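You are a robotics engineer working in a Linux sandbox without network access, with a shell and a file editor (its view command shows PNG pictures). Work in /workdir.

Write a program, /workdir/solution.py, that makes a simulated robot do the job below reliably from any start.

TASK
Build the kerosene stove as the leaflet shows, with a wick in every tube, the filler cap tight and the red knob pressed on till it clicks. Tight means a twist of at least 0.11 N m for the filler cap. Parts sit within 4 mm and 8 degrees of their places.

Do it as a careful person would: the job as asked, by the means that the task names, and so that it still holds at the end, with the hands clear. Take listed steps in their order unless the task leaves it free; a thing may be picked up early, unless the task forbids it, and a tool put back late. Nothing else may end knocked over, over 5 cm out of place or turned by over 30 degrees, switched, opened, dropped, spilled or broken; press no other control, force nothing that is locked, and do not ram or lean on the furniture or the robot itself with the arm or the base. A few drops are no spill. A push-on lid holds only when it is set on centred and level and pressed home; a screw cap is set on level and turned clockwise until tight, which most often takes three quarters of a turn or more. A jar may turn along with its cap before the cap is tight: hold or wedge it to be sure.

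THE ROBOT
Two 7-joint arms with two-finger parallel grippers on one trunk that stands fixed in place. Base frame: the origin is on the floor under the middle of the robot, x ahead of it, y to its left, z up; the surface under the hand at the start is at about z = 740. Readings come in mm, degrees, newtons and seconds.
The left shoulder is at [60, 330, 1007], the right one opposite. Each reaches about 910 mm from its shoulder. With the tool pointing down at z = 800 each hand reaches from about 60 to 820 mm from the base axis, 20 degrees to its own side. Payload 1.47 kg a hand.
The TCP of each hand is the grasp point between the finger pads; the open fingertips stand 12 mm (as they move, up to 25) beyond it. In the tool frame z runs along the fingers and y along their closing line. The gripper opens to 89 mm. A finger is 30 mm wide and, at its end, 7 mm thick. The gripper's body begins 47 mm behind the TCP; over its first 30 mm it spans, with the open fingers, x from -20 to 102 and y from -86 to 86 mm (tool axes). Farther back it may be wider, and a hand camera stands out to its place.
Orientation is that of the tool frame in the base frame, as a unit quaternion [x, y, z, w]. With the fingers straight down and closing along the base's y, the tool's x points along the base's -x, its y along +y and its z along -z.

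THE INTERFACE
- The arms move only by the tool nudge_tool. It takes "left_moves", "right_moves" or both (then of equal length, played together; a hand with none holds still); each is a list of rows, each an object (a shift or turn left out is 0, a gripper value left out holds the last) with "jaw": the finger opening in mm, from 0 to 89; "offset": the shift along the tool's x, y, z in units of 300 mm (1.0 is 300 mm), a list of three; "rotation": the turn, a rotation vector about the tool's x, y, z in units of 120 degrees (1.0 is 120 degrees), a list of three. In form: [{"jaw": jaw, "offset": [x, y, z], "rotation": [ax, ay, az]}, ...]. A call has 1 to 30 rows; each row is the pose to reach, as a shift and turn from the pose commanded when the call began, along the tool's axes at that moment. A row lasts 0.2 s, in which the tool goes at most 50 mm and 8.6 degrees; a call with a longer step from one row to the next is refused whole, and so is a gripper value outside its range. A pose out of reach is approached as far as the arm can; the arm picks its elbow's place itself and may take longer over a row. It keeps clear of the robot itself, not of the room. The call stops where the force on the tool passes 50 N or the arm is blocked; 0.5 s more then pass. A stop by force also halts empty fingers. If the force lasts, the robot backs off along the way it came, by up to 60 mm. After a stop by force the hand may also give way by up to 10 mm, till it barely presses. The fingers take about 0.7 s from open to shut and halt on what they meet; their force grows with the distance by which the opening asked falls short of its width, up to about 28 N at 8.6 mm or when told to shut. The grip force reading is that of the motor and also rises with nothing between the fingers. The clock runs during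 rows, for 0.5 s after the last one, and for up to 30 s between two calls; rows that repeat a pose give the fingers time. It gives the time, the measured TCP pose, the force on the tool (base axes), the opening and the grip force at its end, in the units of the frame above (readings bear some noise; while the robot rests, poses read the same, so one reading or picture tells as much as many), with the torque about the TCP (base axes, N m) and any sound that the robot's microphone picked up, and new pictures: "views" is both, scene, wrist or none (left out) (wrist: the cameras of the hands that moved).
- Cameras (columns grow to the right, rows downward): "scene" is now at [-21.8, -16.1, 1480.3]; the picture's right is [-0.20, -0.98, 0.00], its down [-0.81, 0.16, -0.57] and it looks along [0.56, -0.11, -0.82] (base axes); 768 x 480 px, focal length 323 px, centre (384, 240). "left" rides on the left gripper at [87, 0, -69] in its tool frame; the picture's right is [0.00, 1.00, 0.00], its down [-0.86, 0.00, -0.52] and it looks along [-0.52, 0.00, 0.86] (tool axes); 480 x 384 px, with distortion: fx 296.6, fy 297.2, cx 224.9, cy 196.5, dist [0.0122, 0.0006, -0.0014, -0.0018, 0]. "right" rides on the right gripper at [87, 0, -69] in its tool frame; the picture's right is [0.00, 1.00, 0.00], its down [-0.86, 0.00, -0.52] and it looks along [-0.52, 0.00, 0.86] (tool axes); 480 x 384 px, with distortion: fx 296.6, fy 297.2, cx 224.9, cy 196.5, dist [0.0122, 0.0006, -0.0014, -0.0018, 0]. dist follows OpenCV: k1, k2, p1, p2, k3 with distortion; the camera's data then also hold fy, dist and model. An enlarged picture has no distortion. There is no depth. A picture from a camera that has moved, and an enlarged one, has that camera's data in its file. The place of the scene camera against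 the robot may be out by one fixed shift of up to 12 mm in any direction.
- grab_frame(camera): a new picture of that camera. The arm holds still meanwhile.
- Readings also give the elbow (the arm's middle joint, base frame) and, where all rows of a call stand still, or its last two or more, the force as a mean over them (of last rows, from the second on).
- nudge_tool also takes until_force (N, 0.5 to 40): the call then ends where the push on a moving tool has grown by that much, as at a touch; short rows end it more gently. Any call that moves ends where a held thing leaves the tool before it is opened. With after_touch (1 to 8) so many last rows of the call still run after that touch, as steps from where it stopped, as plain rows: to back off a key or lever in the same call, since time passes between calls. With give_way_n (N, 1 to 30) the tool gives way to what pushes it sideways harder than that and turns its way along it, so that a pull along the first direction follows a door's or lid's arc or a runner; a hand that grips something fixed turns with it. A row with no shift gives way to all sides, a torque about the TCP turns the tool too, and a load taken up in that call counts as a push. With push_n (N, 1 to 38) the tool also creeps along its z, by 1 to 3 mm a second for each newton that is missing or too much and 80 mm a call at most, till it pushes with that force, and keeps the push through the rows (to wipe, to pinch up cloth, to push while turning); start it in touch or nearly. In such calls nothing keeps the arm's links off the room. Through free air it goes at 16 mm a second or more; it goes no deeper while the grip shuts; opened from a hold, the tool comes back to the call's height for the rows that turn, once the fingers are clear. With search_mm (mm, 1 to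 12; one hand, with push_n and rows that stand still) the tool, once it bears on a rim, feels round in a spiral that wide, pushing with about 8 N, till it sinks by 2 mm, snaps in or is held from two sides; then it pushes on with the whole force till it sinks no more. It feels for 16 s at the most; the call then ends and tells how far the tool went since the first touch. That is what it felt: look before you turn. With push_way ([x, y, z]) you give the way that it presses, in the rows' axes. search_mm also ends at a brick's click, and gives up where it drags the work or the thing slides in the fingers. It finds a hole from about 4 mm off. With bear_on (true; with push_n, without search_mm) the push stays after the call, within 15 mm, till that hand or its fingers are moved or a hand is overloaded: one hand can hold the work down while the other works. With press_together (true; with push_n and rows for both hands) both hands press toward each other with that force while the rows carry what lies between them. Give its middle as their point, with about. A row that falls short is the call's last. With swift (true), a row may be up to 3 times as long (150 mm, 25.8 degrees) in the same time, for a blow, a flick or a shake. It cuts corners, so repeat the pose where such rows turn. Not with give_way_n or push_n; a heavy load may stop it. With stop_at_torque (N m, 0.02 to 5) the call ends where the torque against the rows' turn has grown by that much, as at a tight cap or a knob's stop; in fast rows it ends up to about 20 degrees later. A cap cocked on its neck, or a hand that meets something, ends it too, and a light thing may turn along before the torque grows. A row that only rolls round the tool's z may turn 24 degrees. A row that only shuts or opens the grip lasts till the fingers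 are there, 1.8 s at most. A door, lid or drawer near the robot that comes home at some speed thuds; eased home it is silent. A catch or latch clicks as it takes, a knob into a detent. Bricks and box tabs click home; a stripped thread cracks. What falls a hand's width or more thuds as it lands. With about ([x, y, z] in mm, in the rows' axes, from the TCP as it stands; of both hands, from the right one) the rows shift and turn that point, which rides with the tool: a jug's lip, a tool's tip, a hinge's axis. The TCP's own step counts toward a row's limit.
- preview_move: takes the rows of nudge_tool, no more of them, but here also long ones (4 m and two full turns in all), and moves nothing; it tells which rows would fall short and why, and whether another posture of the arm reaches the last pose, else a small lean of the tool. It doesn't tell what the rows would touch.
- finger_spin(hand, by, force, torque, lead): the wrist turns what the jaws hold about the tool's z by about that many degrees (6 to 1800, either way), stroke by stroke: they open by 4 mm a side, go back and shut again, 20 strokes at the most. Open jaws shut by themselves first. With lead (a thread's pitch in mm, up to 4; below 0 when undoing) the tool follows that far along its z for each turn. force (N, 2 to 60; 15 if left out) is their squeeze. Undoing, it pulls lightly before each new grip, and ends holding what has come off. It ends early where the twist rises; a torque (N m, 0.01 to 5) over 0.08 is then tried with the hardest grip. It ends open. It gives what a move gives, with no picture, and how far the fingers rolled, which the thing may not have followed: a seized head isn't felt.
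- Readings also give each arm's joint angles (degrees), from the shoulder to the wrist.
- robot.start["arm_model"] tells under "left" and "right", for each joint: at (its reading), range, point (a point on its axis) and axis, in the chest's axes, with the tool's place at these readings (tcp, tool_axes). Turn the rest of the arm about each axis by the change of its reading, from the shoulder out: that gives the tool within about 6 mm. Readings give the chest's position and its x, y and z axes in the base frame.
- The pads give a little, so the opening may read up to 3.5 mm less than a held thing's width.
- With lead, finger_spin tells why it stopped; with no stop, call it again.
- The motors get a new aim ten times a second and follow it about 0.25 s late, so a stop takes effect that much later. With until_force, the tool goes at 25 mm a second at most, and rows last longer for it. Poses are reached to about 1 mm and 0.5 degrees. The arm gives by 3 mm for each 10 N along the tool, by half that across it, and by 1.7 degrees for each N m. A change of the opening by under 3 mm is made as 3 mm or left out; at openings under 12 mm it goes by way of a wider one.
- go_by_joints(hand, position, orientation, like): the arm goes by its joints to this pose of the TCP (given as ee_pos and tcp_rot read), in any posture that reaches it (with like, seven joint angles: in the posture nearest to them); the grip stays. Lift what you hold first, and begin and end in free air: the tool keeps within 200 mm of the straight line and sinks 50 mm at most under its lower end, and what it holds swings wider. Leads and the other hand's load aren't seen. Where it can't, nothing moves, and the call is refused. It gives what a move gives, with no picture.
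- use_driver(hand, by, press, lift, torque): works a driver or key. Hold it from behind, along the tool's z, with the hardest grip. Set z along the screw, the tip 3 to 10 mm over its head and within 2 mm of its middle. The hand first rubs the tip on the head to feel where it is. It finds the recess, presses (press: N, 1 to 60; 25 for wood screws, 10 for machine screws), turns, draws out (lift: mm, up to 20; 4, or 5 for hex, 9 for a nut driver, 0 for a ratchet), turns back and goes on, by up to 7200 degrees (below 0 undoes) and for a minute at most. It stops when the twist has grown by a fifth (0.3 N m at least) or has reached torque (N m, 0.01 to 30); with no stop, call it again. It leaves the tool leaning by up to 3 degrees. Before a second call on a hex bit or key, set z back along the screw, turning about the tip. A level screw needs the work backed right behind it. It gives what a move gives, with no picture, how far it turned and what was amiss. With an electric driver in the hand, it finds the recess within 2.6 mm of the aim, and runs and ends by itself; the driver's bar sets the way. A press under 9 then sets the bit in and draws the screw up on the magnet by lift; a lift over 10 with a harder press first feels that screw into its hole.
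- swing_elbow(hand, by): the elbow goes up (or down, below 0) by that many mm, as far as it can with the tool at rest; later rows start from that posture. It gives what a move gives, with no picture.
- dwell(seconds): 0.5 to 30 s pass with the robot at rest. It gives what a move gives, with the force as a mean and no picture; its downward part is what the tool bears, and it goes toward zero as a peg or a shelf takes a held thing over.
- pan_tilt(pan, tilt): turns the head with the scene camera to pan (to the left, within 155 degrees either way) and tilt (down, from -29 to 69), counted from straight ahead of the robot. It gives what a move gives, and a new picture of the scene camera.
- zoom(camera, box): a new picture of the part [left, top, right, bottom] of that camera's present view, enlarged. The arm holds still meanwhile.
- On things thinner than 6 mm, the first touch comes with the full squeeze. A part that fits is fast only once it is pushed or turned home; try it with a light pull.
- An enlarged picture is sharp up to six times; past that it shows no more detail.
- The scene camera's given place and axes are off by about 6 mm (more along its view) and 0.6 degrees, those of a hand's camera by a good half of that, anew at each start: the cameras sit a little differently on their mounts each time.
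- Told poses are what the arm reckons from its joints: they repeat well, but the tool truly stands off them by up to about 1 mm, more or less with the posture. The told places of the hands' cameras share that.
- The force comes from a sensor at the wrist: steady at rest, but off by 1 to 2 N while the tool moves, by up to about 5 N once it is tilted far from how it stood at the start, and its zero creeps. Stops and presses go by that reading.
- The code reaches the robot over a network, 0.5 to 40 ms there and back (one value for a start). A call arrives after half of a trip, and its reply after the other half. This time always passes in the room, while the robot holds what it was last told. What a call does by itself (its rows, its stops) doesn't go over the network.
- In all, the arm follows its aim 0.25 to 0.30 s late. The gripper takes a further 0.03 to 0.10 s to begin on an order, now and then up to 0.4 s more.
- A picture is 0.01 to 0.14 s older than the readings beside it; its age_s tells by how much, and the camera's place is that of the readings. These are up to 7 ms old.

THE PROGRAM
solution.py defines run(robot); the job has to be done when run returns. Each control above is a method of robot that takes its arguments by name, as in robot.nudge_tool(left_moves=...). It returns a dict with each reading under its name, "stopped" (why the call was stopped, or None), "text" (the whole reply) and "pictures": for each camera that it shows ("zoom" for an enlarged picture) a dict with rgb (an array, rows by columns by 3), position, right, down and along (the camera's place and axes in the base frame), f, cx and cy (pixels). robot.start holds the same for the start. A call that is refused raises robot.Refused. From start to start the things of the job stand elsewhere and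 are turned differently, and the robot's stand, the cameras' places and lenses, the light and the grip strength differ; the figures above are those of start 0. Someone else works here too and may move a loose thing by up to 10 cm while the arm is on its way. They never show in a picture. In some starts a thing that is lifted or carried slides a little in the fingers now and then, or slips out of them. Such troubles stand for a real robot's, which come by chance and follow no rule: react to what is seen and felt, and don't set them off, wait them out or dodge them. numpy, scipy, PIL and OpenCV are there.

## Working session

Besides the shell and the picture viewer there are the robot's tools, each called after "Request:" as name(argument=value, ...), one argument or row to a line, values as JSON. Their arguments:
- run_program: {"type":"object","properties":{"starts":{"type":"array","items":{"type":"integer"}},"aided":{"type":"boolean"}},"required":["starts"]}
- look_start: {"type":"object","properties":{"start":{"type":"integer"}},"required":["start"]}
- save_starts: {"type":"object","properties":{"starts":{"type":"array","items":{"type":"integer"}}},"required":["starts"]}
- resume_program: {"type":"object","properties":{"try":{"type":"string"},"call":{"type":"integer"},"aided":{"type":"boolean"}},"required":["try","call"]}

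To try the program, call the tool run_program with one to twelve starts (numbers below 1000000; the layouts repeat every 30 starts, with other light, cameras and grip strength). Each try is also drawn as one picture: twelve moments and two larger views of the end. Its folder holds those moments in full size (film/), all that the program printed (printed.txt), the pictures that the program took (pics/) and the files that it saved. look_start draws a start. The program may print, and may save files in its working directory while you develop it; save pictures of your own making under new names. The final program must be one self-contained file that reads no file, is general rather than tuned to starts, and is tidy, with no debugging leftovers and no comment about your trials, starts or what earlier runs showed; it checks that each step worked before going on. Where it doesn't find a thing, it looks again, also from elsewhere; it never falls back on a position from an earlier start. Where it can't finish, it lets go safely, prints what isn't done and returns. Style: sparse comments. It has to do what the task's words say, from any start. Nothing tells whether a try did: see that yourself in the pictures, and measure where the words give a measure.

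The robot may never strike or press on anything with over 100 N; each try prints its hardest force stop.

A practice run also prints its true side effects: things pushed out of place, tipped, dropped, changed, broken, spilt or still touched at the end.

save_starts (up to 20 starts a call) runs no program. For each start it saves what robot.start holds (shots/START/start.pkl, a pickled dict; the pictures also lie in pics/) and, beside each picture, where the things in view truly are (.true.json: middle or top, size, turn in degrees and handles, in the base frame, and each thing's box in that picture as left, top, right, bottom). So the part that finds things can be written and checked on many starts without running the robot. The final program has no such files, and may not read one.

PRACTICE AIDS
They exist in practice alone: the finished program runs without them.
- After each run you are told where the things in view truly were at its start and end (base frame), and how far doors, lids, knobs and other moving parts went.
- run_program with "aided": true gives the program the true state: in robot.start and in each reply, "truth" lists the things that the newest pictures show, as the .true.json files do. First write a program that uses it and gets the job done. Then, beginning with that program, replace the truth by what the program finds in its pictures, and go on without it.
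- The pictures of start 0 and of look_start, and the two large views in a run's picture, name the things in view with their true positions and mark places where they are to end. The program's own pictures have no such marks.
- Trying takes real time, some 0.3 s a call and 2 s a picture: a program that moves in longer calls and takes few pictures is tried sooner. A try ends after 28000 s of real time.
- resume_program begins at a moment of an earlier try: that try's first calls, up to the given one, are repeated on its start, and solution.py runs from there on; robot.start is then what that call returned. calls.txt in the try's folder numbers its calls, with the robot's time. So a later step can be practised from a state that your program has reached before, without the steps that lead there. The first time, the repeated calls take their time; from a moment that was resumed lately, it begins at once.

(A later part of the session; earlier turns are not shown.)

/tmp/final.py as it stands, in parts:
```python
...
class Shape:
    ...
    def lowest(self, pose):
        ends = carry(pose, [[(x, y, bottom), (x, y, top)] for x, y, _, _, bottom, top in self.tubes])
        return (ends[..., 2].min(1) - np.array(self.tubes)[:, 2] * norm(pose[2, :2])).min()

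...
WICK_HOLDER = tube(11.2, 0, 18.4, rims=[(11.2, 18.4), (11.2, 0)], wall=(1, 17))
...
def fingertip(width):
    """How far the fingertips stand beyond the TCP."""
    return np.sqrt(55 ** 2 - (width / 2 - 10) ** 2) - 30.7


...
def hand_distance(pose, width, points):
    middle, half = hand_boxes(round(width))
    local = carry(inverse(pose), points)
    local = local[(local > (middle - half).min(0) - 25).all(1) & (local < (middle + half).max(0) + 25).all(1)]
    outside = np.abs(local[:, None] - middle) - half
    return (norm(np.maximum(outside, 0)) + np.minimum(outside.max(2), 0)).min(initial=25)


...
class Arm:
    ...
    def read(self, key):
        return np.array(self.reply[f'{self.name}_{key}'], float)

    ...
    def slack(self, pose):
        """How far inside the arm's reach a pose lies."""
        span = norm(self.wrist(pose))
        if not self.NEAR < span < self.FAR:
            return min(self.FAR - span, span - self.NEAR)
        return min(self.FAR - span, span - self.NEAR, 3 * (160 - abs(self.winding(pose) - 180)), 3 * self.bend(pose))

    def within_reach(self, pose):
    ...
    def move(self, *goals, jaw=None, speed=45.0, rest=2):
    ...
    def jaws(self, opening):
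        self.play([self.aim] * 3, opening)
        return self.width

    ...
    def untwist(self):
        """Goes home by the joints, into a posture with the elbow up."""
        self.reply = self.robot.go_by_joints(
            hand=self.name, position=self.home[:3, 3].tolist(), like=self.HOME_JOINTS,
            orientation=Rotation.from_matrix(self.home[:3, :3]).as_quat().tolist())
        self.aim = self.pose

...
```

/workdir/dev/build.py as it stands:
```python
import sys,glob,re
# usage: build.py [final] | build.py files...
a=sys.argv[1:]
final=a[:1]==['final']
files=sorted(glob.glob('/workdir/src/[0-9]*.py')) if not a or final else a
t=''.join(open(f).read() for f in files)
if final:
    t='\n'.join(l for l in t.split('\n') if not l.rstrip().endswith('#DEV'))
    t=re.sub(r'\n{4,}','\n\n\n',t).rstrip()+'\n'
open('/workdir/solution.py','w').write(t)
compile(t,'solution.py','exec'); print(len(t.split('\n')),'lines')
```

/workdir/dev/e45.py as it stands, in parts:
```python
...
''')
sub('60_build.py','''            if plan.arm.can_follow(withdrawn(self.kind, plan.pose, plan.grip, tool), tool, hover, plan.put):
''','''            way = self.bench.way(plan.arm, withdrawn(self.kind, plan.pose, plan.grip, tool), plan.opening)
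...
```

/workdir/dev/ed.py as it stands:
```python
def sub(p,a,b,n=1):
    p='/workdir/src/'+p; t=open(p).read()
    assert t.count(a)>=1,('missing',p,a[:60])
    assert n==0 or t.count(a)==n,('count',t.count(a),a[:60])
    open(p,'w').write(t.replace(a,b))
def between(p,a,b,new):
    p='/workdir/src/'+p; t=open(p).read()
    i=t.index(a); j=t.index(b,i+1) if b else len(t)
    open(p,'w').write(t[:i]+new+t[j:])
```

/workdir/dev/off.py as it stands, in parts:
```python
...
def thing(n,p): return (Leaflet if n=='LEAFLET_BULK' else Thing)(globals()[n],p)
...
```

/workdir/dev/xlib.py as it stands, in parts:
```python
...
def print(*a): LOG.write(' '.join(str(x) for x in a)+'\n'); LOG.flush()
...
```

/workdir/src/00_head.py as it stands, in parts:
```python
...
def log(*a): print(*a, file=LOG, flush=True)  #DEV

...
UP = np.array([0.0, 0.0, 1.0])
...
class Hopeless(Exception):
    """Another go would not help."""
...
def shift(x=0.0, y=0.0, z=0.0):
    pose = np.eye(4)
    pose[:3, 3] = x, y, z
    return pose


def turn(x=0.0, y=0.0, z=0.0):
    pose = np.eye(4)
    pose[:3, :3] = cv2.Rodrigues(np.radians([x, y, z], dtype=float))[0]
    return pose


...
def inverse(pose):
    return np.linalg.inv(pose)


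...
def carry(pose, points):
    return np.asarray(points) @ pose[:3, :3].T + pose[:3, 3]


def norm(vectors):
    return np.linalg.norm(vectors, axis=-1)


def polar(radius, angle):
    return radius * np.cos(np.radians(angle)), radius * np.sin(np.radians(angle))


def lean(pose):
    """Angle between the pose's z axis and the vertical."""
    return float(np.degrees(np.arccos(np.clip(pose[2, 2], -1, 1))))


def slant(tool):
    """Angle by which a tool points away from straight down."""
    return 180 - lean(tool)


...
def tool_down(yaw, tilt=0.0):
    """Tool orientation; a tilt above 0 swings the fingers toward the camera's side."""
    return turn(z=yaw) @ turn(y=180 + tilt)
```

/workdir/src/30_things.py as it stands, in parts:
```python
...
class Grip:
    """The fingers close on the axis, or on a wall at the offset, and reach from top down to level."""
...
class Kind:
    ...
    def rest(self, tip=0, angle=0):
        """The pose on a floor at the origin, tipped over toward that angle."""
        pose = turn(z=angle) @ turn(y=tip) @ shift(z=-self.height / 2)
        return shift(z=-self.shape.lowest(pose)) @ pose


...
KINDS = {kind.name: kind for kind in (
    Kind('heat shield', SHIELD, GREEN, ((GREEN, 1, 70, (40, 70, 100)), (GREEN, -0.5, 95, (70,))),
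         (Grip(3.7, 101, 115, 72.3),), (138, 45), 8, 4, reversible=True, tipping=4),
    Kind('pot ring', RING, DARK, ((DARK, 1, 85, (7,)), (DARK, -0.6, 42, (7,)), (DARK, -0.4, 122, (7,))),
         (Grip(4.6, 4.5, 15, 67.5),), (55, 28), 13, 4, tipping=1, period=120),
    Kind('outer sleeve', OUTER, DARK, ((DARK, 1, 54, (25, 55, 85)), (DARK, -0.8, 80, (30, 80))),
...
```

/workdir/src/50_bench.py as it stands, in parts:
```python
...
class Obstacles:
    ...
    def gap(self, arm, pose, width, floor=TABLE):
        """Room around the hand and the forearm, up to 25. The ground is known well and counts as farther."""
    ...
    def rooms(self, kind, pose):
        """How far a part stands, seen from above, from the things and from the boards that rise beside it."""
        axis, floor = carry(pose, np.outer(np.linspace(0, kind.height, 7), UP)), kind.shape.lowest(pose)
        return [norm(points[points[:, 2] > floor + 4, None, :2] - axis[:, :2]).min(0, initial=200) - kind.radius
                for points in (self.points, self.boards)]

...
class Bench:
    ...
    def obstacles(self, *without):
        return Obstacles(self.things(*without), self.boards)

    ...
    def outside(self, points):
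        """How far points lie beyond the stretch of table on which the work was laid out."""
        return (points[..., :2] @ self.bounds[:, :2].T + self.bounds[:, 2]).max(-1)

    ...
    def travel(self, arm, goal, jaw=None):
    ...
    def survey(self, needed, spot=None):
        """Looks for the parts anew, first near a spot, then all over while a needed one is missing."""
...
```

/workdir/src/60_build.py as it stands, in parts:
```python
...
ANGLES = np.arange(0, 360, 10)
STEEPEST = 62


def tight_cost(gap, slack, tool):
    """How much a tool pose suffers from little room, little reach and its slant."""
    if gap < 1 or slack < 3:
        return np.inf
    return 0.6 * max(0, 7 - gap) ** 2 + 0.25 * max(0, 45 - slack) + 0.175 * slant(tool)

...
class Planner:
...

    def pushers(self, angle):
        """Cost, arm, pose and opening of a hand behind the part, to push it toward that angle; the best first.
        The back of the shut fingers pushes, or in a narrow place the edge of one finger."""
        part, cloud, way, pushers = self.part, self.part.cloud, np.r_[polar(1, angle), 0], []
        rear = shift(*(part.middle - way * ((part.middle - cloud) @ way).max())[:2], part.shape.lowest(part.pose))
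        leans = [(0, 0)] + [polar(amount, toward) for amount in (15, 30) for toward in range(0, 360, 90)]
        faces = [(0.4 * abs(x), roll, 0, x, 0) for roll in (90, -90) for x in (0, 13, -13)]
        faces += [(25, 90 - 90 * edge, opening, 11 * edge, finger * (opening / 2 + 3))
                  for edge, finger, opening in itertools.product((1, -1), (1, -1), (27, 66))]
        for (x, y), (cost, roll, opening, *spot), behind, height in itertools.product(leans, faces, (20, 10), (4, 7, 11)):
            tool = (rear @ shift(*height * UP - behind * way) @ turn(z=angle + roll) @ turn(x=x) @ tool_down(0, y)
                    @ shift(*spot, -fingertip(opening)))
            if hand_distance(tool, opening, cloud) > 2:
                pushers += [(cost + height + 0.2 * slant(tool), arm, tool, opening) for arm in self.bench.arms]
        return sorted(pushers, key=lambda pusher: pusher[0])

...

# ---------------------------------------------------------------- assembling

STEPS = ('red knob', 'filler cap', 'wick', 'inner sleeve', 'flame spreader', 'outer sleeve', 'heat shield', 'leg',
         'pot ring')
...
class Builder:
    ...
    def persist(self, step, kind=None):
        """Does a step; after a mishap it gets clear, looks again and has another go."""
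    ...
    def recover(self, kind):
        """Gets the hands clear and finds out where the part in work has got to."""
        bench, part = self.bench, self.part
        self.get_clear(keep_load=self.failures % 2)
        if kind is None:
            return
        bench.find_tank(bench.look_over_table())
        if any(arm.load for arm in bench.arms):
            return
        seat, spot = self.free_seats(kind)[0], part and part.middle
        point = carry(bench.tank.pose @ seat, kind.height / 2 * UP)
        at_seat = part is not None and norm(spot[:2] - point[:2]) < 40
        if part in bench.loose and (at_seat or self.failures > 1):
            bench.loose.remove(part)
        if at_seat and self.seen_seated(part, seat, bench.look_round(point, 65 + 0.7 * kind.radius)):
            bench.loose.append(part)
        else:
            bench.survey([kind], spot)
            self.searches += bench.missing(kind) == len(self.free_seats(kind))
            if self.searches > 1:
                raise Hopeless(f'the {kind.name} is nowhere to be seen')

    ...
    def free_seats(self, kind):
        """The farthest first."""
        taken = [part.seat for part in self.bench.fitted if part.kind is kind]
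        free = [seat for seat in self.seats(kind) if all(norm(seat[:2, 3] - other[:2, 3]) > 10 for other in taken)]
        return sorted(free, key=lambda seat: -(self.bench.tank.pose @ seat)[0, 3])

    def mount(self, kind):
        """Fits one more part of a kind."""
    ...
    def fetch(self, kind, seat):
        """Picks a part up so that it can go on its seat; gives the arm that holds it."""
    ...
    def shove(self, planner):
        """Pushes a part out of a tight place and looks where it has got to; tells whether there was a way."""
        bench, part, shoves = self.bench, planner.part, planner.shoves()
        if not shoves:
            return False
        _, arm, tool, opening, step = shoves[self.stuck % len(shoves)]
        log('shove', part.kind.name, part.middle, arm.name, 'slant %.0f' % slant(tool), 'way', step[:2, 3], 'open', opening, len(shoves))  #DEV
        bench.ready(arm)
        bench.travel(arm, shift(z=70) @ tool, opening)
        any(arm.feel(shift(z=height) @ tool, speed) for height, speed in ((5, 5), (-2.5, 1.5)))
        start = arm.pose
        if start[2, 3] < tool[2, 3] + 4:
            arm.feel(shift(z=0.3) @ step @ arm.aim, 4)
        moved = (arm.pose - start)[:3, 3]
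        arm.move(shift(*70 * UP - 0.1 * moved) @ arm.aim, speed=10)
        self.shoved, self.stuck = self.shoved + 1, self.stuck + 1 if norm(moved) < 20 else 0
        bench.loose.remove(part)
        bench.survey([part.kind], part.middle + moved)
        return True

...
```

```bash
cd /workdir && python3 - <<'E'
import sys; sys.path.insert(0,'dev')
from ed import *
between('60_build.py',"    def pushers(self","\n\n# ---------------------------------------------------------------- assembling",'''    def pushers(self, pose, angle, faces):
        """Cost, arm, pose and opening of a hand behind the part, to push it toward that angle."""
        cloud, way, pushers = self.part.cloud, np.r_[polar(1, angle), 0], []
        middle = carry(pose, self.kind.height / 2 * UP)
        rear = shift(*(middle - way * ((middle - cloud) @ way).max())[:2], self.kind.shape.lowest(pose))
        for (x, y), face, behind, height in itertools.product(PUSH_LEANS, faces, (20, 10), (4, 7, 11)):
            cost, roll, opening, *spot = face
            tool = (rear @ shift(*height * UP - behind * way) @ turn(z=angle + roll) @ turn(x=x) @ tool_down(0, y)
                    @ shift(*spot, -fingertip(opening)))
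            soon = hand_distance(shift(*behind * way) @ tool, opening, cloud)
            if hand_distance(tool, opening, cloud) > 2:
                cost += height + 0.2 * slant(tool) + 2 * max(soon + 4, 0) * bool(opening)
                pushers += [(cost, arm, tool, opening) for arm in self.bench.arms]
        return pushers

    def lanes(self):
        """The poses and directions in which a lying rod might slide out between two holders."""
        part = self.part
        holders = [thing.pose[:3, 3] for thing in self.bench.fixtures if thing.shape is self.kind.holder]
        for a, b in itertools.permutations(holders, 2):
            across, off = (b - a) / norm(b - a), (part.middle - (a + b) / 2) * [1, 1, 0]
            if norm(b - a) < 50 and norm(off) < 22 and abs(off @ across) < 12 and abs(part.pose[:3, 2] @ across) < 0.75:
                angle = np.degrees(np.arctan2(across[0], -across[1]))
                yield shift(*(a + b) / 2 + off - across * (off @ across)) @ self.kind.rest(90, angle), angle

    def room(self, pose):
        """How free the part would lie, and how deep it would reach into something."""
        things, boards = self.obstacles.rooms(self.kind, pose)
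        room = min(things[3], max(things[0] - 15, things[-1]), 75) + 1.5 * min(boards[3:].min(), 18)
        return room, max(0, -things.min(), -boards.min() - 5.5)

    def shove(self, pose, angle, faces):
        """A list with the push toward that angle that frees the part most, as a pusher and its shift."""
        floor, farthest = self.kind.shape.lowest(pose), max(20, self.bench.outside(self.part.middle) + 5)
        pushers, (now, overlap), options = self.pushers(pose, angle, faces), self.room(pose), []
        for length in range(0, 190, 10):
            step, pushed = shift(*polar(length, angle)), shift(*polar(max(length - 10, 0), angle))
            room, clash = self.room(pushed @ pose)
            if clash > overlap + 2 or self.bench.outside(carry(pushed, self.part.middle)) > farthest:
                break
            pushers = [(cost, arm, tool, opening) for cost, arm, tool, opening in pushers
                       if min(arm.slack(step @ tool), arm.slack(shift(z=70) @ step @ tool)) > 10
                       and self.obstacles.gap(arm, step @ tool, opening, floor) > (1.2 if opening else 2.5)]
            if room > now + 8:
                options += [(cost + 0.1 * length - room, *pusher, step) for cost, *pusher in pushers]
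        return sorted(options, key=lambda option: option[0])[:1]

    def shoves(self):
        """The ways to push the part free, the best first."""
        pose, lying = self.part.pose, lean(self.part.pose) > 45
        angles = np.angle(pose[:2, 2] @ [1, 1j], deg=True) + np.arange(0, 360, 90 if lying else 45)
        shoves = [shove for angle in angles for shove in self.shove(pose, angle, FINGER_BACKS)]
        shoves += [shove for lane in self.lanes() if lying for shove in self.shove(*lane, FINGER_EDGES)]
        return sorted(shoves, key=lambda shove: shove[0])
''')
sub('60_build.py',"STEEPEST = 62\n",'''STEEPEST = 62

# What pushes, as cost, roll, opening and offset of the hand: the back of the shut fingers, or the edge of one.
FINGER_BACKS = [(0.4 * abs(x), roll, 0, x, 0) for roll in (90, -90) for x in (0, 13, -13)]
FINGER_EDGES = [(10, 90 - 90 * edge, opening, 11 * edge, finger * (opening / 2 + 6.5))
                for edge, finger, opening in itertools.product((1, -1), (1, -1), (27, 60))]
PUSH_LEANS = [(0, 0)] + [polar(amount, toward) for amount in (15, 30) for toward in range(0, 360, 90)]
''')
sub('60_build.py','''        self.shoved, self.stuck = self.shoved + 1, self.stuck + 1 if norm(moved) < 20 else 0
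        bench.loose.remove(part)
        bench.survey([part.kind], part.middle + moved)
''','''        bench.loose.remove(part)
        bench.survey([part.kind], part.middle + moved)
        self.shoved += 1
        self.stuck = self.stuck + 1 if any(norm(other.middle - part.middle) < 12 for other in bench.loose) else 0
''')
E
(python3 dev/t53.py 032_start188 40 > /tmp/mc188.txt 2>&1) & (python3 dev/t53.py 032_start165 41 > /tmp/mc165.txt 2>&1); wait; tail -n 1 /tmp/mc188.txt /tmp/mc165.txt; grep "STUCK\|shove" /tmp/mc188.txt /tmp/mc165.txt; head -2 /tmp/mc165.txt
```

```text
Still running in the background as job /tmp/bash_jobs.1000/288cfe645a59 (pid 20727).
```

```bash
sleep 120; cat /tmp/mc188.txt /tmp/mc165.txt | grep "STUCK\|shove\|stuck"
```

```text
348 388 76 ['shove 110 ax1 slant0 o60', 'direct 45'] 31s
361 410 12 ['shove 80 ax1 slant0 o27', 'direct 47'] 18s
369 293 169 ['shove 90 ax1 slant0 o60', 'direct 47'] 25s
353 386 98 ['shove 110 ax1 slant0 o27', 'direct 44'] 32s
357 281 123 ['shove 100 ax1 slant0 o27', 'direct 69'] 44s
stuck 0 of 40
259 410 76 ['shove 110 ax1 slant15 o27', 'direct 48'] 19s
228 364 88 ['STUCK'] 9s
279 315 169 ['shove 70 ax1 slant0 o27', 'direct 62'] 23s
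264 408 98 ['shove 110 ax1 slant15 o60', 'direct 47'] 22s
270 402 88 ['shove 120 ax1 slant15 o60', 'direct 47'] 21s
280 436 7 ['shove 50 ax1 slant15 o27', 'direct 51'] 15s
280 312 168 ['shove 70 ax1 slant0 o60', 'direct 62'] 22s
265 322 107 ['shove 120 ax1 slant15 o27', 'direct 68'] 23s
280 396 20 ['shove 50 ax1 slant15 o27', 'direct 84'] 16s
265 412 97 ['shove 110 ax1 slant15 o60', 'direct 47'] 21s
279 320 161 ['shove 70 ax1 slant0 o27', 'direct 74'] 22s
269 412 119 ['shove 110 ax1 slant15 o60', 'direct 47'] 27s
277 315 10 ['shove 70 ax1 slant15 o27', 'direct 60'] 22s
stuck 1 of 41
```

```bash
cd /workdir && python3 - <<'E'
import sys; sys.path.insert(0,'dev')
from ed import *
between('60_build.py',"    def shoves(self):","\n\n# ---------------------------------------------------------------- assembling",'''    def shoves(self):
        """The ways to push the part free, the best first."""
        pose, lying = self.part.pose, lean(self.part.pose) > 45
        lengthwise = np.angle(pose[:2, 2] @ [1, 1j], deg=True)
        ways = [(pose, lengthwise + angle, FINGER_BACKS) for angle in range(0, 360, 90 if lying else 45)]
        if lying and self.kind.slender:
            ways += [(*lane, FINGER_EDGES) for lane in [(pose, lengthwise), (pose, lengthwise + 180), *self.lanes()]]
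        return sorted((shove for way in ways for shove in self.shove(*way)), key=lambda shove: shove[0])
''')
E
cat > dev/p_lane.py <<'E'


def _lay(self, arm, dice):
    bench, part = self.bench, arm.load
    H = np.array([t.pose[:3, 3] for t in bench.fixtures if t.shape is WICK_HOLDER])
    gates = [(a, b) for a, b in itertools.permutations(H, 2) if norm(a - b) < 50]
    obstacles = bench.obstacles(part)
    for _ in range(40):
        a, b = gates[dice.integers(len(gates))]
        across = (b - a) / norm(b - a); angle = np.degrees(np.arctan2(across[0], -across[1]))
        spot = (a + b) / 2 + np.r_[polar(dice.uniform(-20, 20), angle), 0] + across * dice.uniform(-3, 3)
        if norm(spot[:2] - H[:, :2].mean(0)) > 65: continue
        angle += dice.normal(0, 12)
        for up in (20, 26, 32):
            tools = [shift(*spot + up * UP) @ part.kind.rest(90, angle) @ turn(z=s) @ inverse(arm.hold) for s in range(0, 360, 10)]
            tools = [t for t in tools if slant(t) < 62 and arm.slack(t) > 15 and arm.slack(shift(z=50) @ t) > 15 and obstacles.gap(arm, t, 18) > 2]
            if tools: break
        if tools:
            tool = min(tools, key=slant)
            if arm.twisted or bench.way(arm, shift(z=50) @ tool): break
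    else:
        raise Hopeless('cannot lay')
    bench.travel(arm, shift(z=50) @ tool); arm.move(tool, speed=10)
    part.pose = arm.pose @ arm.hold; arm.load = None
    arm.jaws(18); arm.move(shift(z=60) @ tool)
    log('#### laid', spot, round(angle % 180)); print('LAID', spot[:2].round(), round(angle % 180))
    return part

def _build(self):
    dice = np.random.default_rng(int(self.bench.robot.start['pictures']['scene']['rgb'].sum()) % 100000)
    for arm in self.bench.arms:
        arm.move(arm.within_reach(shift(z=max(0, 1130 - arm.aim[2, 3])) @ arm.aim))
        arm.untwist()
    self.persist(self.bench.get_bearings)
    kind = KINDS['wick']; last = [None]
    while len(self.free_seats(kind)) > 1:
        self.persist(functools.partial(self.mount, kind), kind)
    for trial in range(6):
        def step():
            if trial and not self.failures:
                self.part = last[0]; self.recover(kind)
            if trial == 5: return self.mount(kind)
            held = [arm for arm in self.bench.arms if arm.load]
            arm = held[0] if held else self.fetch(kind, self.bench.tank.pose @ self.free_seats(kind)[0])
            print('  got it after', self.shoved, 'shoves', self.failures, 'failures')
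            last[0] = _lay(self, arm, dice)
        self.persist(step, kind)
Builder.build = _build
E
python3 dev/build.py src/*.py dev/p_lane.py
```

```text
2411 lines
```

Request:
run_program(
  starts=[165,188,184,170],
)

```text
start 165: the program ran to its end; ended at 515 s after 327 calls; force stops 0; side effects: none; picture: runs/033_start165/film.png
truly, at the start (base frame, mm): stove tank middle [402.0, 70.0, 790.0], turned -87.0 degrees; wick middle [245.0, 375.0, 776.0], turned -90.0 degrees; wick middle [245.0, 335.0, 776.0], turned -90.0 degrees; wick middle [245.0, 295.0, 776.0], turned -90.0 degrees; wick middle [287.0, 455.0, 776.0], turned -90.0 degrees; wick middle [287.0, 415.0, 776.0], turned -90.0 degrees; wick middle [287.0, 375.0, 776.0], turned -90.0 degrees; wick middle [287.0, 335.0, 776.0], turned -90.0 degrees; wick middle [287.0, 295.0, 776.0], turned -90.0 degrees; inner sleeve middle [563.0, -149.0, 790.0], turned 148.0 degrees; outer sleeve middle [308.0, -277.0, 799.0], turned 162.0 degrees; heat shield middle [507.0, -365.0, 804.0], turned -173.0 degrees; flame spreader middle [413.0, -140.0, 762.0], turned -90.0 degrees; stove leg middle [250.0, -130.0, 818.0], turned -90.0 degrees; stove leg middle [295.0, -130.0, 818.0], turned -90.0 degrees; stove leg middle [340.0, -130.0, 818.0], turned -90.0 degrees
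truly, at the end (base frame, mm): stove tank middle [402.0, 70.0, 790.0], turned -87.0 degrees; wick middle [481.0, -221.0, 776.0], turned -10.0 degrees; wick middle [368.0, 42.0, 838.0], turned -156.0 degrees; wick middle [391.0, 27.0, 838.0], turned -137.0 degrees; wick middle [418.0, 29.0, 838.0], turned 173.0 degrees; wick middle [438.0, 46.0, 838.0], turned -141.0 degrees; wick middle [364.0, 93.0, 838.0], turned -157.0 degrees; wick middle [386.0, 110.0, 838.0], turned -147.0 degrees; wick middle [413.0, 112.0, 838.0], turned -131.0 degrees; wick middle [436.0, 97.0, 838.0], turned -128.0 degrees; wick middle [446.0, 72.0, 838.0], turned -111.0 degrees; inner sleeve middle [563.0, -149.0, 790.0], turned 148.0 degrees; outer sleeve middle [308.0, -277.0, 799.0], turned 162.0 degrees; heat shield middle [507.0, -365.0, 804.0], turned -173.0 degrees; flame spreader middle [413.0, -140.0, 762.0], turned -90.0 degrees; stove leg middle [250.0, -130.0, 818.0], turned -90.0 degrees
  got it after 0 shoves 0 failures
Stopping: cannot lay.
Not done: 1 x red knob, 1 x filler cap, 1 x wick, 1 x inner sleeve, 1 x flame spreader, 1 x outer sleeve, 1 x heat shield, 3 x leg, 1 x pot ring.

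start 188: the program ran to its end; ended at 484 s after 310 calls; force stops 0; side effects: none; picture: runs/033_start188/film.png
truly, at the start (base frame, mm): stove tank middle [516.0, 54.0, 790.0], turned 178.0 degrees; wick middle [328.0, 432.0, 776.0], turned -87.0 degrees; wick middle [331.0, 392.0, 776.0], turned -87.0 degrees; wick middle [333.0, 352.0, 776.0], turned -87.0 degrees; wick middle [335.0, 312.0, 776.0], turned -87.0 degrees; wick middle [337.0, 272.0, 776.0], turned -87.0 degrees; wick middle [370.0, 435.0, 776.0], turned -87.0 degrees; wick middle [373.0, 395.0, 776.0], turned -87.0 degrees; wick middle [375.0, 355.0, 776.0], turned -87.0 degrees; wick middle [377.0, 315.0, 776.0], turned -87.0 degrees; wick middle [379.0, 275.0, 776.0], turned -87.0 degrees; inner sleeve middle [667.0, -133.0, 789.0], turned -111.0 degrees; outer sleeve middle [359.0, -364.0, 797.0], turned 177.0 degrees; heat shield middle [668.0, -312.0, 804.0], turned 74.0 degrees; flame spreader middle [517.0, -142.0, 762.0], turned -88.0 degrees; stove leg middle [353.0, -137.0, 818.0], turned -88.0 degrees
truly, at the end (base frame, mm): stove tank middle [516.0, 54.0, 790.0], turned 178.0 degrees; wick middle [336.0, -37.0, 767.0], turned -75.0 degrees; wick middle [489.0, 19.0, 838.0], turned -139.0 degrees; wick middle [515.0, 10.0, 838.0], turned -129.0 degrees; wick middle [541.0, 17.0, 838.0], turned -114.0 degrees; wick middle [557.0, 39.0, 838.0], turned -96.0 degrees; wick middle [475.0, 69.0, 838.0], turned -138.0 degrees; wick middle [491.0, 90.0, 838.0], turned -129.0 degrees; wick middle [518.0, 98.0, 838.0], turned -118.0 degrees; wick middle [543.0, 88.0, 838.0], turned -109.0 degrees; wick middle [559.0, 66.0, 838.0], turned -104.0 degrees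; inner sleeve middle [667.0, -133.0, 789.0], turned -111.0 degrees; outer sleeve middle [359.0, -364.0, 797.0], turned 177.0 degrees; heat shield middle [668.0, -312.0, 804.0], turned 74.0 degrees; flame spreader middle [517.0, -142.0, 762.0], turned -88.0 degrees; stove leg middle [353.0, -137.0, 818.0], turned -88.0 degrees
  got it after 0 shoves 0 failures
Stopping: cannot lay.
Not done: 1 x red knob, 1 x filler cap, 1 x wick, 1 x inner sleeve, 1 x flame spreader, 1 x outer sleeve, 1 x heat shield, 3 x leg, 1 x pot ring.

start 184: the program ran to its end; ended at 709 s after 470 calls; force stops 0; side effects: none; picture: runs/033_start184/film.png
truly, at the start (base frame, mm): stove tank middle [549.0, -61.0, 790.0], turned -91.0 degrees; wick middle [395.0, 355.0, 776.0], turned -90.0 degrees; wick middle [395.0, 315.0, 776.0], turned -90.0 degrees; wick middle [395.0, 275.0, 776.0], turned -90.0 degrees; wick middle [395.0, 235.0, 776.0], turned -90.0 degrees; wick middle [395.0, 195.0, 776.0], turned -90.0 degrees; wick middle [437.0, 355.0, 776.0], turned -90.0 degrees; wick middle [437.0, 315.0, 776.0], turned -90.0 degrees; wick middle [437.0, 275.0, 776.0], turned -90.0 degrees; wick middle [437.0, 235.0, 776.0], turned -90.0 degrees; wick middle [437.0, 195.0, 776.0], turned -90.0 degrees; inner sleeve middle [470.0, -314.0, 791.0], turned 162.0 degrees; outer sleeve middle [421.0, -488.0, 797.0], turned -137.0 degrees; heat shield middle [644.0, -413.0, 806.0], turned 175.0 degrees; flame spreader middle [563.0, -240.0, 762.0], turned -90.0 degrees; stove leg middle [400.0, -230.0, 818.0], turned -90.0 degrees
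truly, at the end (base frame, mm): stove tank middle [549.0, -61.0, 790.0], turned -91.0 degrees; wick middle [431.0, 59.0, 767.0], turned -90.0 degrees; wick middle [514.0, -35.0, 838.0], turned -121.0 degrees; wick middle [536.0, -19.0, 838.0], turned -121.0 degrees; wick middle [563.0, -19.0, 838.0], turned -116.0 degrees; wick middle [586.0, -37.0, 838.0], turned -101.0 degrees; wick middle [513.0, -86.0, 838.0], turned -135.0 degrees; wick middle [535.0, -103.0, 838.0], turned -127.0 degrees; wick middle [562.0, -104.0, 838.0], turned -118.0 degrees; wick middle [585.0, -88.0, 838.0], turned -116.0 degrees; wick middle [593.0, -61.0, 838.0], turned -106.0 degrees; inner sleeve middle [470.0, -314.0, 791.0], turned 162.0 degrees; outer sleeve middle [421.0, -488.0, 797.0], turned -137.0 degrees; heat shield middle [644.0, -413.0, 806.0], turned 175.0 degrees; flame spreader middle [563.0, -240.0, 762.0], turned -90.0 degrees; stove leg middle [400.0, -230.0, 818.0], turned -90.0 degrees
Trying again: the wick slipped out of the fingers.
Trying again: the wick slipped out of the fingers.
  got it after 0 shoves 0 failures
Stopping: cannot lay.
Not done: 1 x red knob, 1 x filler cap, 1 x wick, 1 x inner sleeve, 1 x flame spreader, 1 x outer sleeve, 1 x heat shield, 3 x leg, 1 x pot ring.

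start 170: the program ran to its end; ended at 518 s after 323 calls; force stops 0; side effects: none; picture: runs/033_start170/film.png
truly, at the start (base frame, mm): stove tank middle [410.0, 67.0, 790.0], turned -90.0 degrees; wick middle [255.0, 468.0, 776.0], turned -97.0 degrees; wick middle [251.0, 428.0, 776.0], turned -97.0 degrees; wick middle [246.0, 388.0, 776.0], turned -97.0 degrees; wick middle [242.0, 348.0, 776.0], turned -97.0 degrees; wick middle [237.0, 309.0, 776.0], turned -97.0 degrees; wick middle [297.0, 463.0, 776.0], turned -97.0 degrees; wick middle [293.0, 423.0, 776.0], turned -97.0 degrees; wick middle [288.0, 383.0, 776.0], turned -97.0 degrees; wick middle [283.0, 344.0, 776.0], turned -97.0 degrees; wick middle [279.0, 304.0, 776.0], turned -97.0 degrees; inner sleeve middle [577.0, 1.0, 782.0], turned 166.0 degrees; outer sleeve middle [256.0, -289.0, 799.0], turned -177.0 degrees; heat shield middle [499.0, -357.0, 805.0], turned -128.0 degrees; flame spreader middle [413.0, -140.0, 762.0], turned -90.0 degrees; stove leg middle [250.0, -130.0, 818.0], turned -90.0 degrees
truly, at the end (base frame, mm): stove tank middle [410.0, 67.0, 790.0], turned -90.0 degrees; wick middle [380.0, -244.0, 776.0], turned -47.0 degrees; wick middle [374.0, 92.0, 838.0], turned -127.0 degrees; wick middle [398.0, 109.0, 838.0], turned -152.0 degrees; wick middle [424.0, 109.0, 838.0], turned -132.0 degrees; wick middle [446.0, 41.0, 838.0], turned -141.0 degrees; wick middle [374.0, 41.0, 838.0], turned -167.0 degrees; wick middle [397.0, 25.0, 838.0], turned -157.0 degrees; wick middle [424.0, 25.0, 838.0], turned -126.0 degrees; wick middle [446.0, 92.0, 838.0], turned -132.0 degrees; wick middle [455.0, 67.0, 838.0], turned -122.0 degrees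; inner sleeve middle [577.0, 1.0, 782.0], turned 166.0 degrees; outer sleeve middle [256.0, -289.0, 799.0], turned -177.0 degrees; heat shield middle [499.0, -357.0, 805.0], turned -128.0 degrees; flame spreader middle [413.0, -140.0, 762.0], turned -90.0 degrees; stove leg middle [250.0, -130.0, 818.0], turned -90.0 degrees
  got it after 0 shoves 0 failures
Stopping: cannot lay.
Not done: 1 x red knob, 1 x filler cap, 1 x wick, 1 x inner sleeve, 1 x flame spreader, 1 x outer sleeve, 1 x heat shield, 3 x leg, 1 x pot ring.
```

```bash
cd /workdir && python3 - <<'E'
p='/workdir/dev/p_lane.py'; t=open(p).read()
t=t.replace("    for trial in range(6):\n","    Grip.tilts = (46, -46, 39, -39)\n    for trial in range(6):\n")
t=t.replace("for up in (20, 26, 32):","for up, tip in itertools.product((20, 26, 32), (90, 80, 70)):").replace("part.kind.rest(90, angle) @ turn(z=s)","part.kind.rest(tip, angle) @ turn(z=s)")
open(p,'w').write(t)
E
python3 dev/build.py src/*.py dev/p_lane.py
```

```text
2412 lines
```

Request:
run_program(
  starts=[165,188,170],
)

```text
start 165: the program ran to its end; ended at 3018 s after 1585 calls; force stops 1, the hardest at 50 N; side effects: none; picture: runs/034_start165/film.png
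truly, at the start (base frame, mm): stove tank middle [402.0, 70.0, 790.0], turned -87.0 degrees; wick middle [245.0, 375.0, 776.0], turned -90.0 degrees; wick middle [245.0, 335.0, 776.0], turned -90.0 degrees; wick middle [245.0, 295.0, 776.0], turned -90.0 degrees; wick middle [287.0, 455.0, 776.0], turned -90.0 degrees; wick middle [287.0, 415.0, 776.0], turned -90.0 degrees; wick middle [287.0, 375.0, 776.0], turned -90.0 degrees; wick middle [287.0, 335.0, 776.0], turned -90.0 degrees; wick middle [287.0, 295.0, 776.0], turned -90.0 degrees; inner sleeve middle [563.0, -149.0, 790.0], turned 148.0 degrees; outer sleeve middle [308.0, -277.0, 799.0], turned 162.0 degrees; heat shield middle [507.0, -365.0, 804.0], turned -173.0 degrees; flame spreader middle [413.0, -140.0, 762.0], turned -90.0 degrees; stove leg middle [250.0, -130.0, 818.0], turned -90.0 degrees; stove leg middle [295.0, -130.0, 818.0], turned -90.0 degrees; stove leg middle [340.0, -130.0, 818.0], turned -90.0 degrees
truly, at the end (base frame, mm): stove tank middle [402.0, 70.0, 790.0], turned -87.0 degrees; wick middle [358.0, 67.0, 838.0], turned -122.0 degrees; wick middle [367.0, 42.0, 838.0], turned -157.0 degrees; wick middle [391.0, 27.0, 838.0], turned -137.0 degrees; wick middle [418.0, 29.0, 838.0], turned 171.0 degrees; wick middle [438.0, 45.0, 838.0], turned -141.0 degrees; wick middle [364.0, 93.0, 838.0], turned -158.0 degrees; wick middle [386.0, 111.0, 838.0], turned -147.0 degrees; wick middle [412.0, 112.0, 838.0], turned -132.0 degrees; wick middle [436.0, 97.0, 838.0], turned -122.0 degrees; wick middle [445.0, 72.0, 838.0], turned -117.0 degrees; inner sleeve middle [563.0, -149.0, 790.0], turned 148.0 degrees; outer sleeve middle [308.0, -277.0, 799.0], turned 162.0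 degrees; heat shield middle [507.0, -365.0, 804.0], turned -173.0 degrees; flame spreader middle [413.0, -140.0, 762.0], turned -90.0 degrees; stove leg middle [250.0, -130.0, 818.0], turned -90.0 degrees
  got it after 0 shoves 0 failures
LAID [257. 435.] 1
  got it after 4 shoves 0 failures
LAID [235. 353.] 174
  got it after 0 shoves 0 failures
LAID [274. 395.] 178
Trying again: the right hand did not reach its place.
Trying again: there is no room to take the wick.
Trying again: there is no room to take the wick.
  got it after 14 shoves 3 failures
LAID [256. 313.] 18
  got it after 0 shoves 0 failures
Trying again: out of reach.
Trying again: it found no way there; nothing moved.
Trying again: there is no place to put the wick aside.
Trying again: it found no way there; nothing moved.
Trying again: there is no place to put the wick aside.
  got it after 0 shoves 5 failures
LAID [292. 352.] 2
Not done: 1 x red knob, 1 x filler cap, 1 x inner sleeve, 1 x flame spreader, 1 x outer sleeve, 1 x heat shield, 3 x leg, 1 x pot ring.

start 188: the program ran to its end; ended at 2000 s after 1190 calls; force stops 0; side effects: none; picture: runs/034_start188/film.png
truly, at the start (base frame, mm): stove tank middle [516.0, 54.0, 790.0], turned 178.0 degrees; wick middle [328.0, 432.0, 776.0], turned -87.0 degrees; wick middle [331.0, 392.0, 776.0], turned -87.0 degrees; wick middle [333.0, 352.0, 776.0], turned -87.0 degrees; wick middle [335.0, 312.0, 776.0], turned -87.0 degrees; wick middle [337.0, 272.0, 776.0], turned -87.0 degrees; wick middle [370.0, 435.0, 776.0], turned -87.0 degrees; wick middle [373.0, 395.0, 776.0], turned -87.0 degrees; wick middle [375.0, 355.0, 776.0], turned -87.0 degrees; wick middle [377.0, 315.0, 776.0], turned -87.0 degrees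; wick middle [379.0, 275.0, 776.0], turned -87.0 degrees; inner sleeve middle [667.0, -133.0, 789.0], turned -111.0 degrees; outer sleeve middle [359.0, -364.0, 797.0], turned 177.0 degrees; heat shield middle [668.0, -312.0, 804.0], turned 74.0 degrees; flame spreader middle [517.0, -142.0, 762.0], turned -88.0 degrees; stove leg middle [353.0, -137.0, 818.0], turned -88.0 degrees
truly, at the end (base frame, mm): stove tank middle [516.0, 54.0, 790.0], turned 178.0 degrees; wick middle [474.0, 41.0, 838.0], turned -74.0 degrees; wick middle [489.0, 19.0, 838.0], turned -139.0 degrees; wick middle [515.0, 10.0, 838.0], turned -129.0 degrees; wick middle [540.0, 18.0, 838.0], turned -118.0 degrees; wick middle [558.0, 38.0, 838.0], turned -90.0 degrees; wick middle [475.0, 68.0, 838.0], turned -138.0 degrees; wick middle [491.0, 90.0, 838.0], turned -129.0 degrees; wick middle [518.0, 97.0, 838.0], turned -118.0 degrees; wick middle [544.0, 88.0, 838.0], turned -109.0 degrees; wick middle [559.0, 66.0, 838.0], turned -97.0 degrees; inner sleeve middle [667.0, -133.0, 789.0], turned -111.0 degrees; outer sleeve middle [359.0, -364.0, 797.0], turned 177.0 degrees; heat shield middle [668.0, -312.0, 804.0], turned 74.0 degrees; flame spreader middle [517.0, -142.0, 762.0], turned -88.0 degrees; stove leg middle [353.0, -137.0, 818.0], turned -88.0 degrees
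  got it after 0 shoves 0 failures
LAID [363. 412.] 171
Trying again: no wick is to be seen.
  got it after 1 shoves 1 failures
LAID [369. 414.] 16
  got it after 0 shoves 0 failures
LAID [365. 372.] 16
  got it after 1 shoves 0 failures
LAID [357. 342.] 83
  got it after 1 shoves 0 failures
LAID [315. 330.] 11
Not done: 1 x red knob, 1 x filler cap, 1 x inner sleeve, 1 x flame spreader, 1 x outer sleeve, 1 x heat shield, 3 x leg, 1 x pot ring.

start 170: the program ran to its end; ended at 1064 s after 658 calls; force stops 0; side effects: none; picture: runs/034_start170/film.png
truly, at the start (base frame, mm): stove tank middle [410.0, 67.0, 790.0], turned -90.0 degrees; wick middle [255.0, 468.0, 776.0], turned -97.0 degrees; wick middle [251.0, 428.0, 776.0], turned -97.0 degrees; wick middle [246.0, 388.0, 776.0], turned -97.0 degrees; wick middle [242.0, 348.0, 776.0], turned -97.0 degrees; wick middle [237.0, 309.0, 776.0], turned -97.0 degrees; wick middle [297.0, 463.0, 776.0], turned -97.0 degrees; wick middle [293.0, 423.0, 776.0], turned -97.0 degrees; wick middle [288.0, 383.0, 776.0], turned -97.0 degrees; wick middle [283.0, 344.0, 776.0], turned -97.0 degrees; wick middle [279.0, 304.0, 776.0], turned -97.0 degrees; inner sleeve middle [577.0, 1.0, 782.0], turned 166.0 degrees; outer sleeve middle [256.0, -289.0, 799.0], turned -177.0 degrees; heat shield middle [499.0, -357.0, 805.0], turned -128.0 degrees; flame spreader middle [413.0, -140.0, 762.0], turned -90.0 degrees; stove leg middle [250.0, -130.0, 818.0], turned -90.0 degrees
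truly, at the end (base frame, mm): stove tank middle [410.0, 67.0, 790.0], turned -90.0 degrees; wick middle [288.0, 442.0, 754.0], turned -86.0 degrees; wick middle [375.0, 93.0, 838.0], turned -127.0 degrees; wick middle [398.0, 109.0, 838.0], turned -152.0 degrees; wick middle [424.0, 109.0, 838.0], turned -132.0 degrees; wick middle [445.0, 41.0, 838.0], turned -127.0 degrees; wick middle [374.0, 41.0, 838.0], turned -165.0 degrees; wick middle [397.0, 24.0, 838.0], turned -162.0 degrees; wick middle [424.0, 25.0, 838.0], turned -127.0 degrees; wick middle [446.0, 92.0, 838.0], turned -132.0 degrees; wick middle [454.0, 66.0, 838.0], turned -122.0 degrees; inner sleeve middle [577.0, 1.0, 782.0], turned 166.0 degrees; outer sleeve middle [256.0, -289.0, 799.0], turned -177.0 degrees; heat shield middle [499.0, -357.0, 805.0], turned -128.0 degrees; flame spreader middle [413.0, -140.0, 762.0], turned -90.0 degrees; stove leg middle [250.0, -130.0, 818.0], turned -90.0 degrees
  got it after 0 shoves 0 failures
LAID [299. 439.] 178
Trying again: no hand can bring the wick to its place.
Trying again: no hand can bring the wick to its place.
Trying again: no hand can bring the wick to its place.
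Trying again: no hand can bring the wick to its place.
Trying again: no hand can bring the wick to its place.
Trying again: no hand can bring the wick to its place.
Trying again: no hand can bring the wick to its place.
Trying again: no hand can bring the wick to its place.
Trying again: no hand can bring the wick to its place.
Stopping: it failed again and again.
Not done: 1 x red knob, 1 x filler cap, 1 x wick, 1 x inner sleeve, 1 x flame spreader, 1 x outer sleeve, 1 x heat shield, 3 x leg, 1 x pot ring.
```

```bash
cd /workdir; grep -n "####\|^shove\|TROUBLE\|^plan wick.*True\|examined\|====.* go [1-9]" runs/034_start165/log.txt | cut -c1-170 | tail -n +4
```

```text
458:   examined wick q 0.59 [263.57 434.99 754.01]
460:plan wick cost 131.9 left slant 50 0 wind 60 172 open 68 level 26 stopover True cpu 106
470:shove wick [267.01 434.5  753.96] left slant 15 way [60.    0.28] open 27 2
519:   examined wick q 0.59 [270.99 435.24 753.99]
521:shove wick [270.99 435.24 753.99] left slant 15 way [60.    0.28] open 27 1
564:   examined wick q 0.60 [276.41 435.24 754.02]
566:shove wick [276.41 435.24 754.02] left slant 15 way [50.    0.23] open 27 1
608:   examined wick q 0.58 [277.73 434.26 754.  ]
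610:shove wick [277.73 434.26 754.  ] left slant 15 way [49.97 -1.63] open 60 2
650:   examined wick q 0.56 [285.71 433.66 754.02]
652:plan wick cost 120.0 left slant 0 0 wind 155 259 open 26 level 7 stopover True cpu 231
698:#### laid [235.07 353.41 749.64] 174
735:   examined wick q 0.61 [238.41 352.31 753.98]
737:plan wick cost 123.0 right slant 0 0 wind 96 148 open 26 level 14 stopover True cpu 268
784:#### laid [274.48 395.06 749.68] 178
796:TROUBLE the right hand did not reach its place 
797:==== wick go 1 t 1188 cpu 273
835:   examined wick q 0.64 [279.25 394.69 753.98]
837:shove wick [279.25 394.69 753.98] left slant 15 way [50.   -0.21] open 27 3
879:   examined wick q 0.64 [279.32 394.77 753.99]
881:shove wick [279.32 394.77 753.99] left slant 15 way [-70.     0.29] open 27 3
923:   examined wick q 0.63 [274.81 395.78 753.97]
925:shove wick [274.81 395.78 753.97] left slant 15 way [50.   -0.21] open 27 1
966:   examined wick q 0.64 [280.84 395.71 754.  ]
968:shove wick [280.84 395.71 754.  ] left slant 15 way [50.   -0.21] open 27 3
1010:   examined wick q 0.64 [288.12 394.46 753.97]
1012:shove wick [288.12 394.46 753.97] left slant 15 way [-80.     0.34] open 27 3
1056:   examined wick q 0.65 [283.1  396.1  753.97]
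1058:shove wick [283.1  396.1  753.97] left slant 15 way [-70.     0.29] open 27 2
1100:   examined wick q 0.64 [279.21 395.39 754.01]
1102:shove wick [279.21 395.39 754.01] left slant 15 way [50.   -0.21] open 27 3
1145:   examined wick q 0.63 [282.6  395.53 754.  ]
1147:TROUBLE there is no room to take the wick 
1148:==== wick go 2 t 1872 cpu 470
1163:shove wick [282.6  395.53 754.  ] left slant 15 way [-70.     0.29] open 27 2
1205:   examined wick q 0.64 [282.27 395.41 753.99]
1207:shove wick [282.27 395.41 753.99] left slant 15 way [50.   -0.21] open 27 2
1250:   examined wick q 0.64 [292.29 395.99 753.99]
1252:shove wick [292.29 395.99 753.99] left slant 15 way [-80.     0.34] open 27 2
1294:   examined wick q 0.64 [289.77 395.85 754.  ]
1296:shove wick [289.77 395.85 754.  ] left slant 15 way [40.   -0.17] open 27 2
1339:   examined wick q 0.64 [291.92 395.79 754.01]
1341:shove wick [291.92 395.79 754.01] left slant 15 way [-80.     0.34] open 27 2
1383:   examined wick q 0.66 [288.01 396.7  753.98]
1385:plan wick cost 127.1 left slant 0 0 wind 160 260 open 19 level 14 stopover True cpu 622
1393:shove wick [288.57 395.96 753.98] left slant 15 way [40.   -0.17] open 27 2
1435:   examined wick q 0.68 [293.26 396.94 753.98]
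1437:TROUBLE there is no room to take the wick 
1438:==== wick go 3 t 2453 cpu 654
1453:shove wick [293.26 396.94 753.98] left slant 15 way [40.   -0.17] open 27 1
1494:   examined wick q 0.69 [296.09 396.84 753.98]
1496:plan wick cost 128.9 left slant 30 0 wind 68 172 open 61 level 26 stopover True cpu 705
1541:#### laid [255.98 312.94 749.5 ] 18
1582:   examined wick q 0.64 [241.81 316.   753.95]
1584:plan wick cost 126.1 right slant 0 0 wind 109 148 open 19 level 14 stopover True cpu 750
1628:TROUBLE out of reach 
1629:==== wick go 1 t 2804 cpu 754
1642:TROUBLE it found no way there; nothing moved Traceback (most recent call last):
1675:==== wick go 2 t 2809 cpu 755
1677:TROUBLE there is no place to put the wick aside 
1678:==== wick go 3 t 2813 cpu 755
1688:TROUBLE it found no way there; nothing moved Traceback (most recent call last):
1721:==== wick go 4 t 2814 cpu 755
1722:TROUBLE there is no place to put the wick aside 
1723:==== wick go 5 t 2814 cpu 755
1748:#### laid [292.24 351.6  749.61] 2
1786:   examined wick q 0.62 [294.03 355.34 754.01]
1788:plan wick cost 131.5 left slant 40 0 wind 88 172 open 61 level 26 stopover True cpu 791
```

```bash
cd /workdir && grep -n "####\|^shove\|TROUBLE\|^plan wick.*True\|examined\|  wick \[" runs/034_start170/log.txt runs/034_start188/log.txt | cut -c15-190 | head -60
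```

```text
170/log.txt:84:   examined red knob q 0.76 [213.94 127.28 751.38]
170/log.txt:107:   examined filler cap q 0.85 [253.21   5.   748.15]
170/log.txt:441:#### laid [299.42 439.19 749.89] 178
170/log.txt:480:   examined wick q 0.61 [286.62 440.3  754.03]
170/log.txt:481:   wick [286.62 440.3  754.03] lean 90.0 axis [1.   0.06 0.  ]
170/log.txt:482:TROUBLE no hand can bring the wick to its place 
170/log.txt:498:TROUBLE no hand can bring the wick to its place 
170/log.txt:529:   examined wick q 0.59 [286.01 440.17 754.03]
170/log.txt:530:   wick [286.01 440.17 754.03] lean 90.0 axis [1.   0.06 0.  ]
170/log.txt:531:TROUBLE no hand can bring the wick to its place 
170/log.txt:563:   examined wick q 0.58 [285.74 440.07 754.02]
170/log.txt:564:   wick [285.74 440.07 754.02] lean 90.0 axis [1.   0.06 0.  ]
170/log.txt:565:TROUBLE no hand can bring the wick to its place 
170/log.txt:596:   examined wick q 0.58 [286.49 440.11 754.04]
170/log.txt:597:   wick [286.49 440.11 754.04] lean 90.0 axis [1.   0.06 0.  ]
170/log.txt:598:TROUBLE no hand can bring the wick to its place 
170/log.txt:630:   examined wick q 0.59 [285.95 440.16 754.03]
170/log.txt:631:   wick [285.95 440.16 754.03] lean 90.0 axis [1.   0.06 0.  ]
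170/log.txt:632:TROUBLE no hand can bring the wick to its place 
170/log.txt:663:   examined wick q 0.61 [286.58 440.08 754.04]
170/log.txt:664:   wick [286.58 440.08 754.04] lean 90.0 axis [1.   0.06 0.  ]
170/log.txt:665:TROUBLE no hand can bring the wick to its place 
170/log.txt:697:   examined wick q 0.62 [287.16 440.21 754.04]
170/log.txt:698:   wick [287.16 440.21 754.04] lean 90.0 axis [1.   0.06 0.  ]
170/log.txt:699:TROUBLE no hand can bring the wick to its place 
170/log.txt:730:   examined wick q 0.61 [286.59 440.24 754.03]
170/log.txt:731:   wick [286.59 440.24 754.03] lean 90.0 axis [1.   0.06 0.  ]
170/log.txt:732:TROUBLE no hand can bring the wick to its place 
188/log.txt:80:   examined red knob q 0.76 [356.9  123.62 751.32]
188/log.txt:99:   examined filler cap q 0.85 [327.54  63.1  748.13]
188/log.txt:418:#### laid [363.38 412.46 749.48] 171
188/log.txt:456:   examined wick q 0.35 [ 270.93 -251.55  745.86]
188/log.txt:471:   examined wick q 0.16 [ 264.52 -234.76  760.08]
188/log.txt:486:   examined wick q 0.34 [ 270.64 -165.26  741.  ]
188/log.txt:594:   examined wick q 0.21 [705.07 275.79 762.55]
188/log.txt:609:   examined wick q 0.12 [336.74 269.08 774.32]
188/log.txt:627:   examined wick q 0.22 [617.86 202.32 749.23]
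188/log.txt:628:TROUBLE no wick is to be seen 
188/log.txt:660:   examined wick q 0.34 [ 270.65 -250.28  746.01]
188/log.txt:675:   examined wick q 0.19 [ 263.91 -248.14  762.67]
188/log.txt:690:   examined wick q 0.37 [ 270.81 -270.4   741.94]
188/log.txt:752:   examined wick q 0.26 [342.23 188.1  745.24]
188/log.txt:768:   examined wick q 0.21 [ 270.81 -163.58  741.35]
188/log.txt:823:   examined wick q 0.66 [369.49 411.12 754.01]
188/log.txt:824:   wick [369.49 411.12 754.01] lean 90.0 axis [ 0.97 -0.24  0.  ]
188/log.txt:825:shove wick [369.49 411.12 754.01] left slant 0 way [69.87  4.25] open 27 2
188/log.txt:866:   examined wick q 0.77 [424.43 415.79 754.  ]
188/log.txt:867:   wick [424.43 415.79 754.  ] lean 90.0 axis [ 0.99 -0.15 -0.  ]
188/log.txt:889:#### laid [369.03 413.85 749.48] 16
188/log.txt:926:   examined wick q 0.65 [373.35 414.27 754.  ]
188/log.txt:927:   wick [373.35 414.27 754.  ] lean 90.0 axis [0.96 0.28 0.  ]
188/log.txt:928:plan wick cost 115.0 left slant 0 0 wind 181 102 open 26 level 7 stopover True cpu 261
188/log.txt:970:#### laid [365.26 372.14 749.57] 16
188/log.txt:1009:   examined wick q 0.71 [367.   372.06 754.01]
188/log.txt:1010:   wick [367.   372.06 754.01] lean 90.0 axis [0.97 0.25 0.  ]
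188/log.txt:1011:shove wick [367.   372.06 754.01] left slant 0 way [69.9   3.79] open 27 1
188/log.txt:1053:   examined wick q 0.78 [419.58 372.88 753.97]
188/log.txt:1054:   wick [419.58 372.88 753.97] lean 90.0 axis [1.   0.07 0.  ]
188/log.txt:1076:#### laid [356.75 341.63 749.64] 83
188/log.txt:1114:   examined wick q 0.65 [358.13 339.84 754.02]
```

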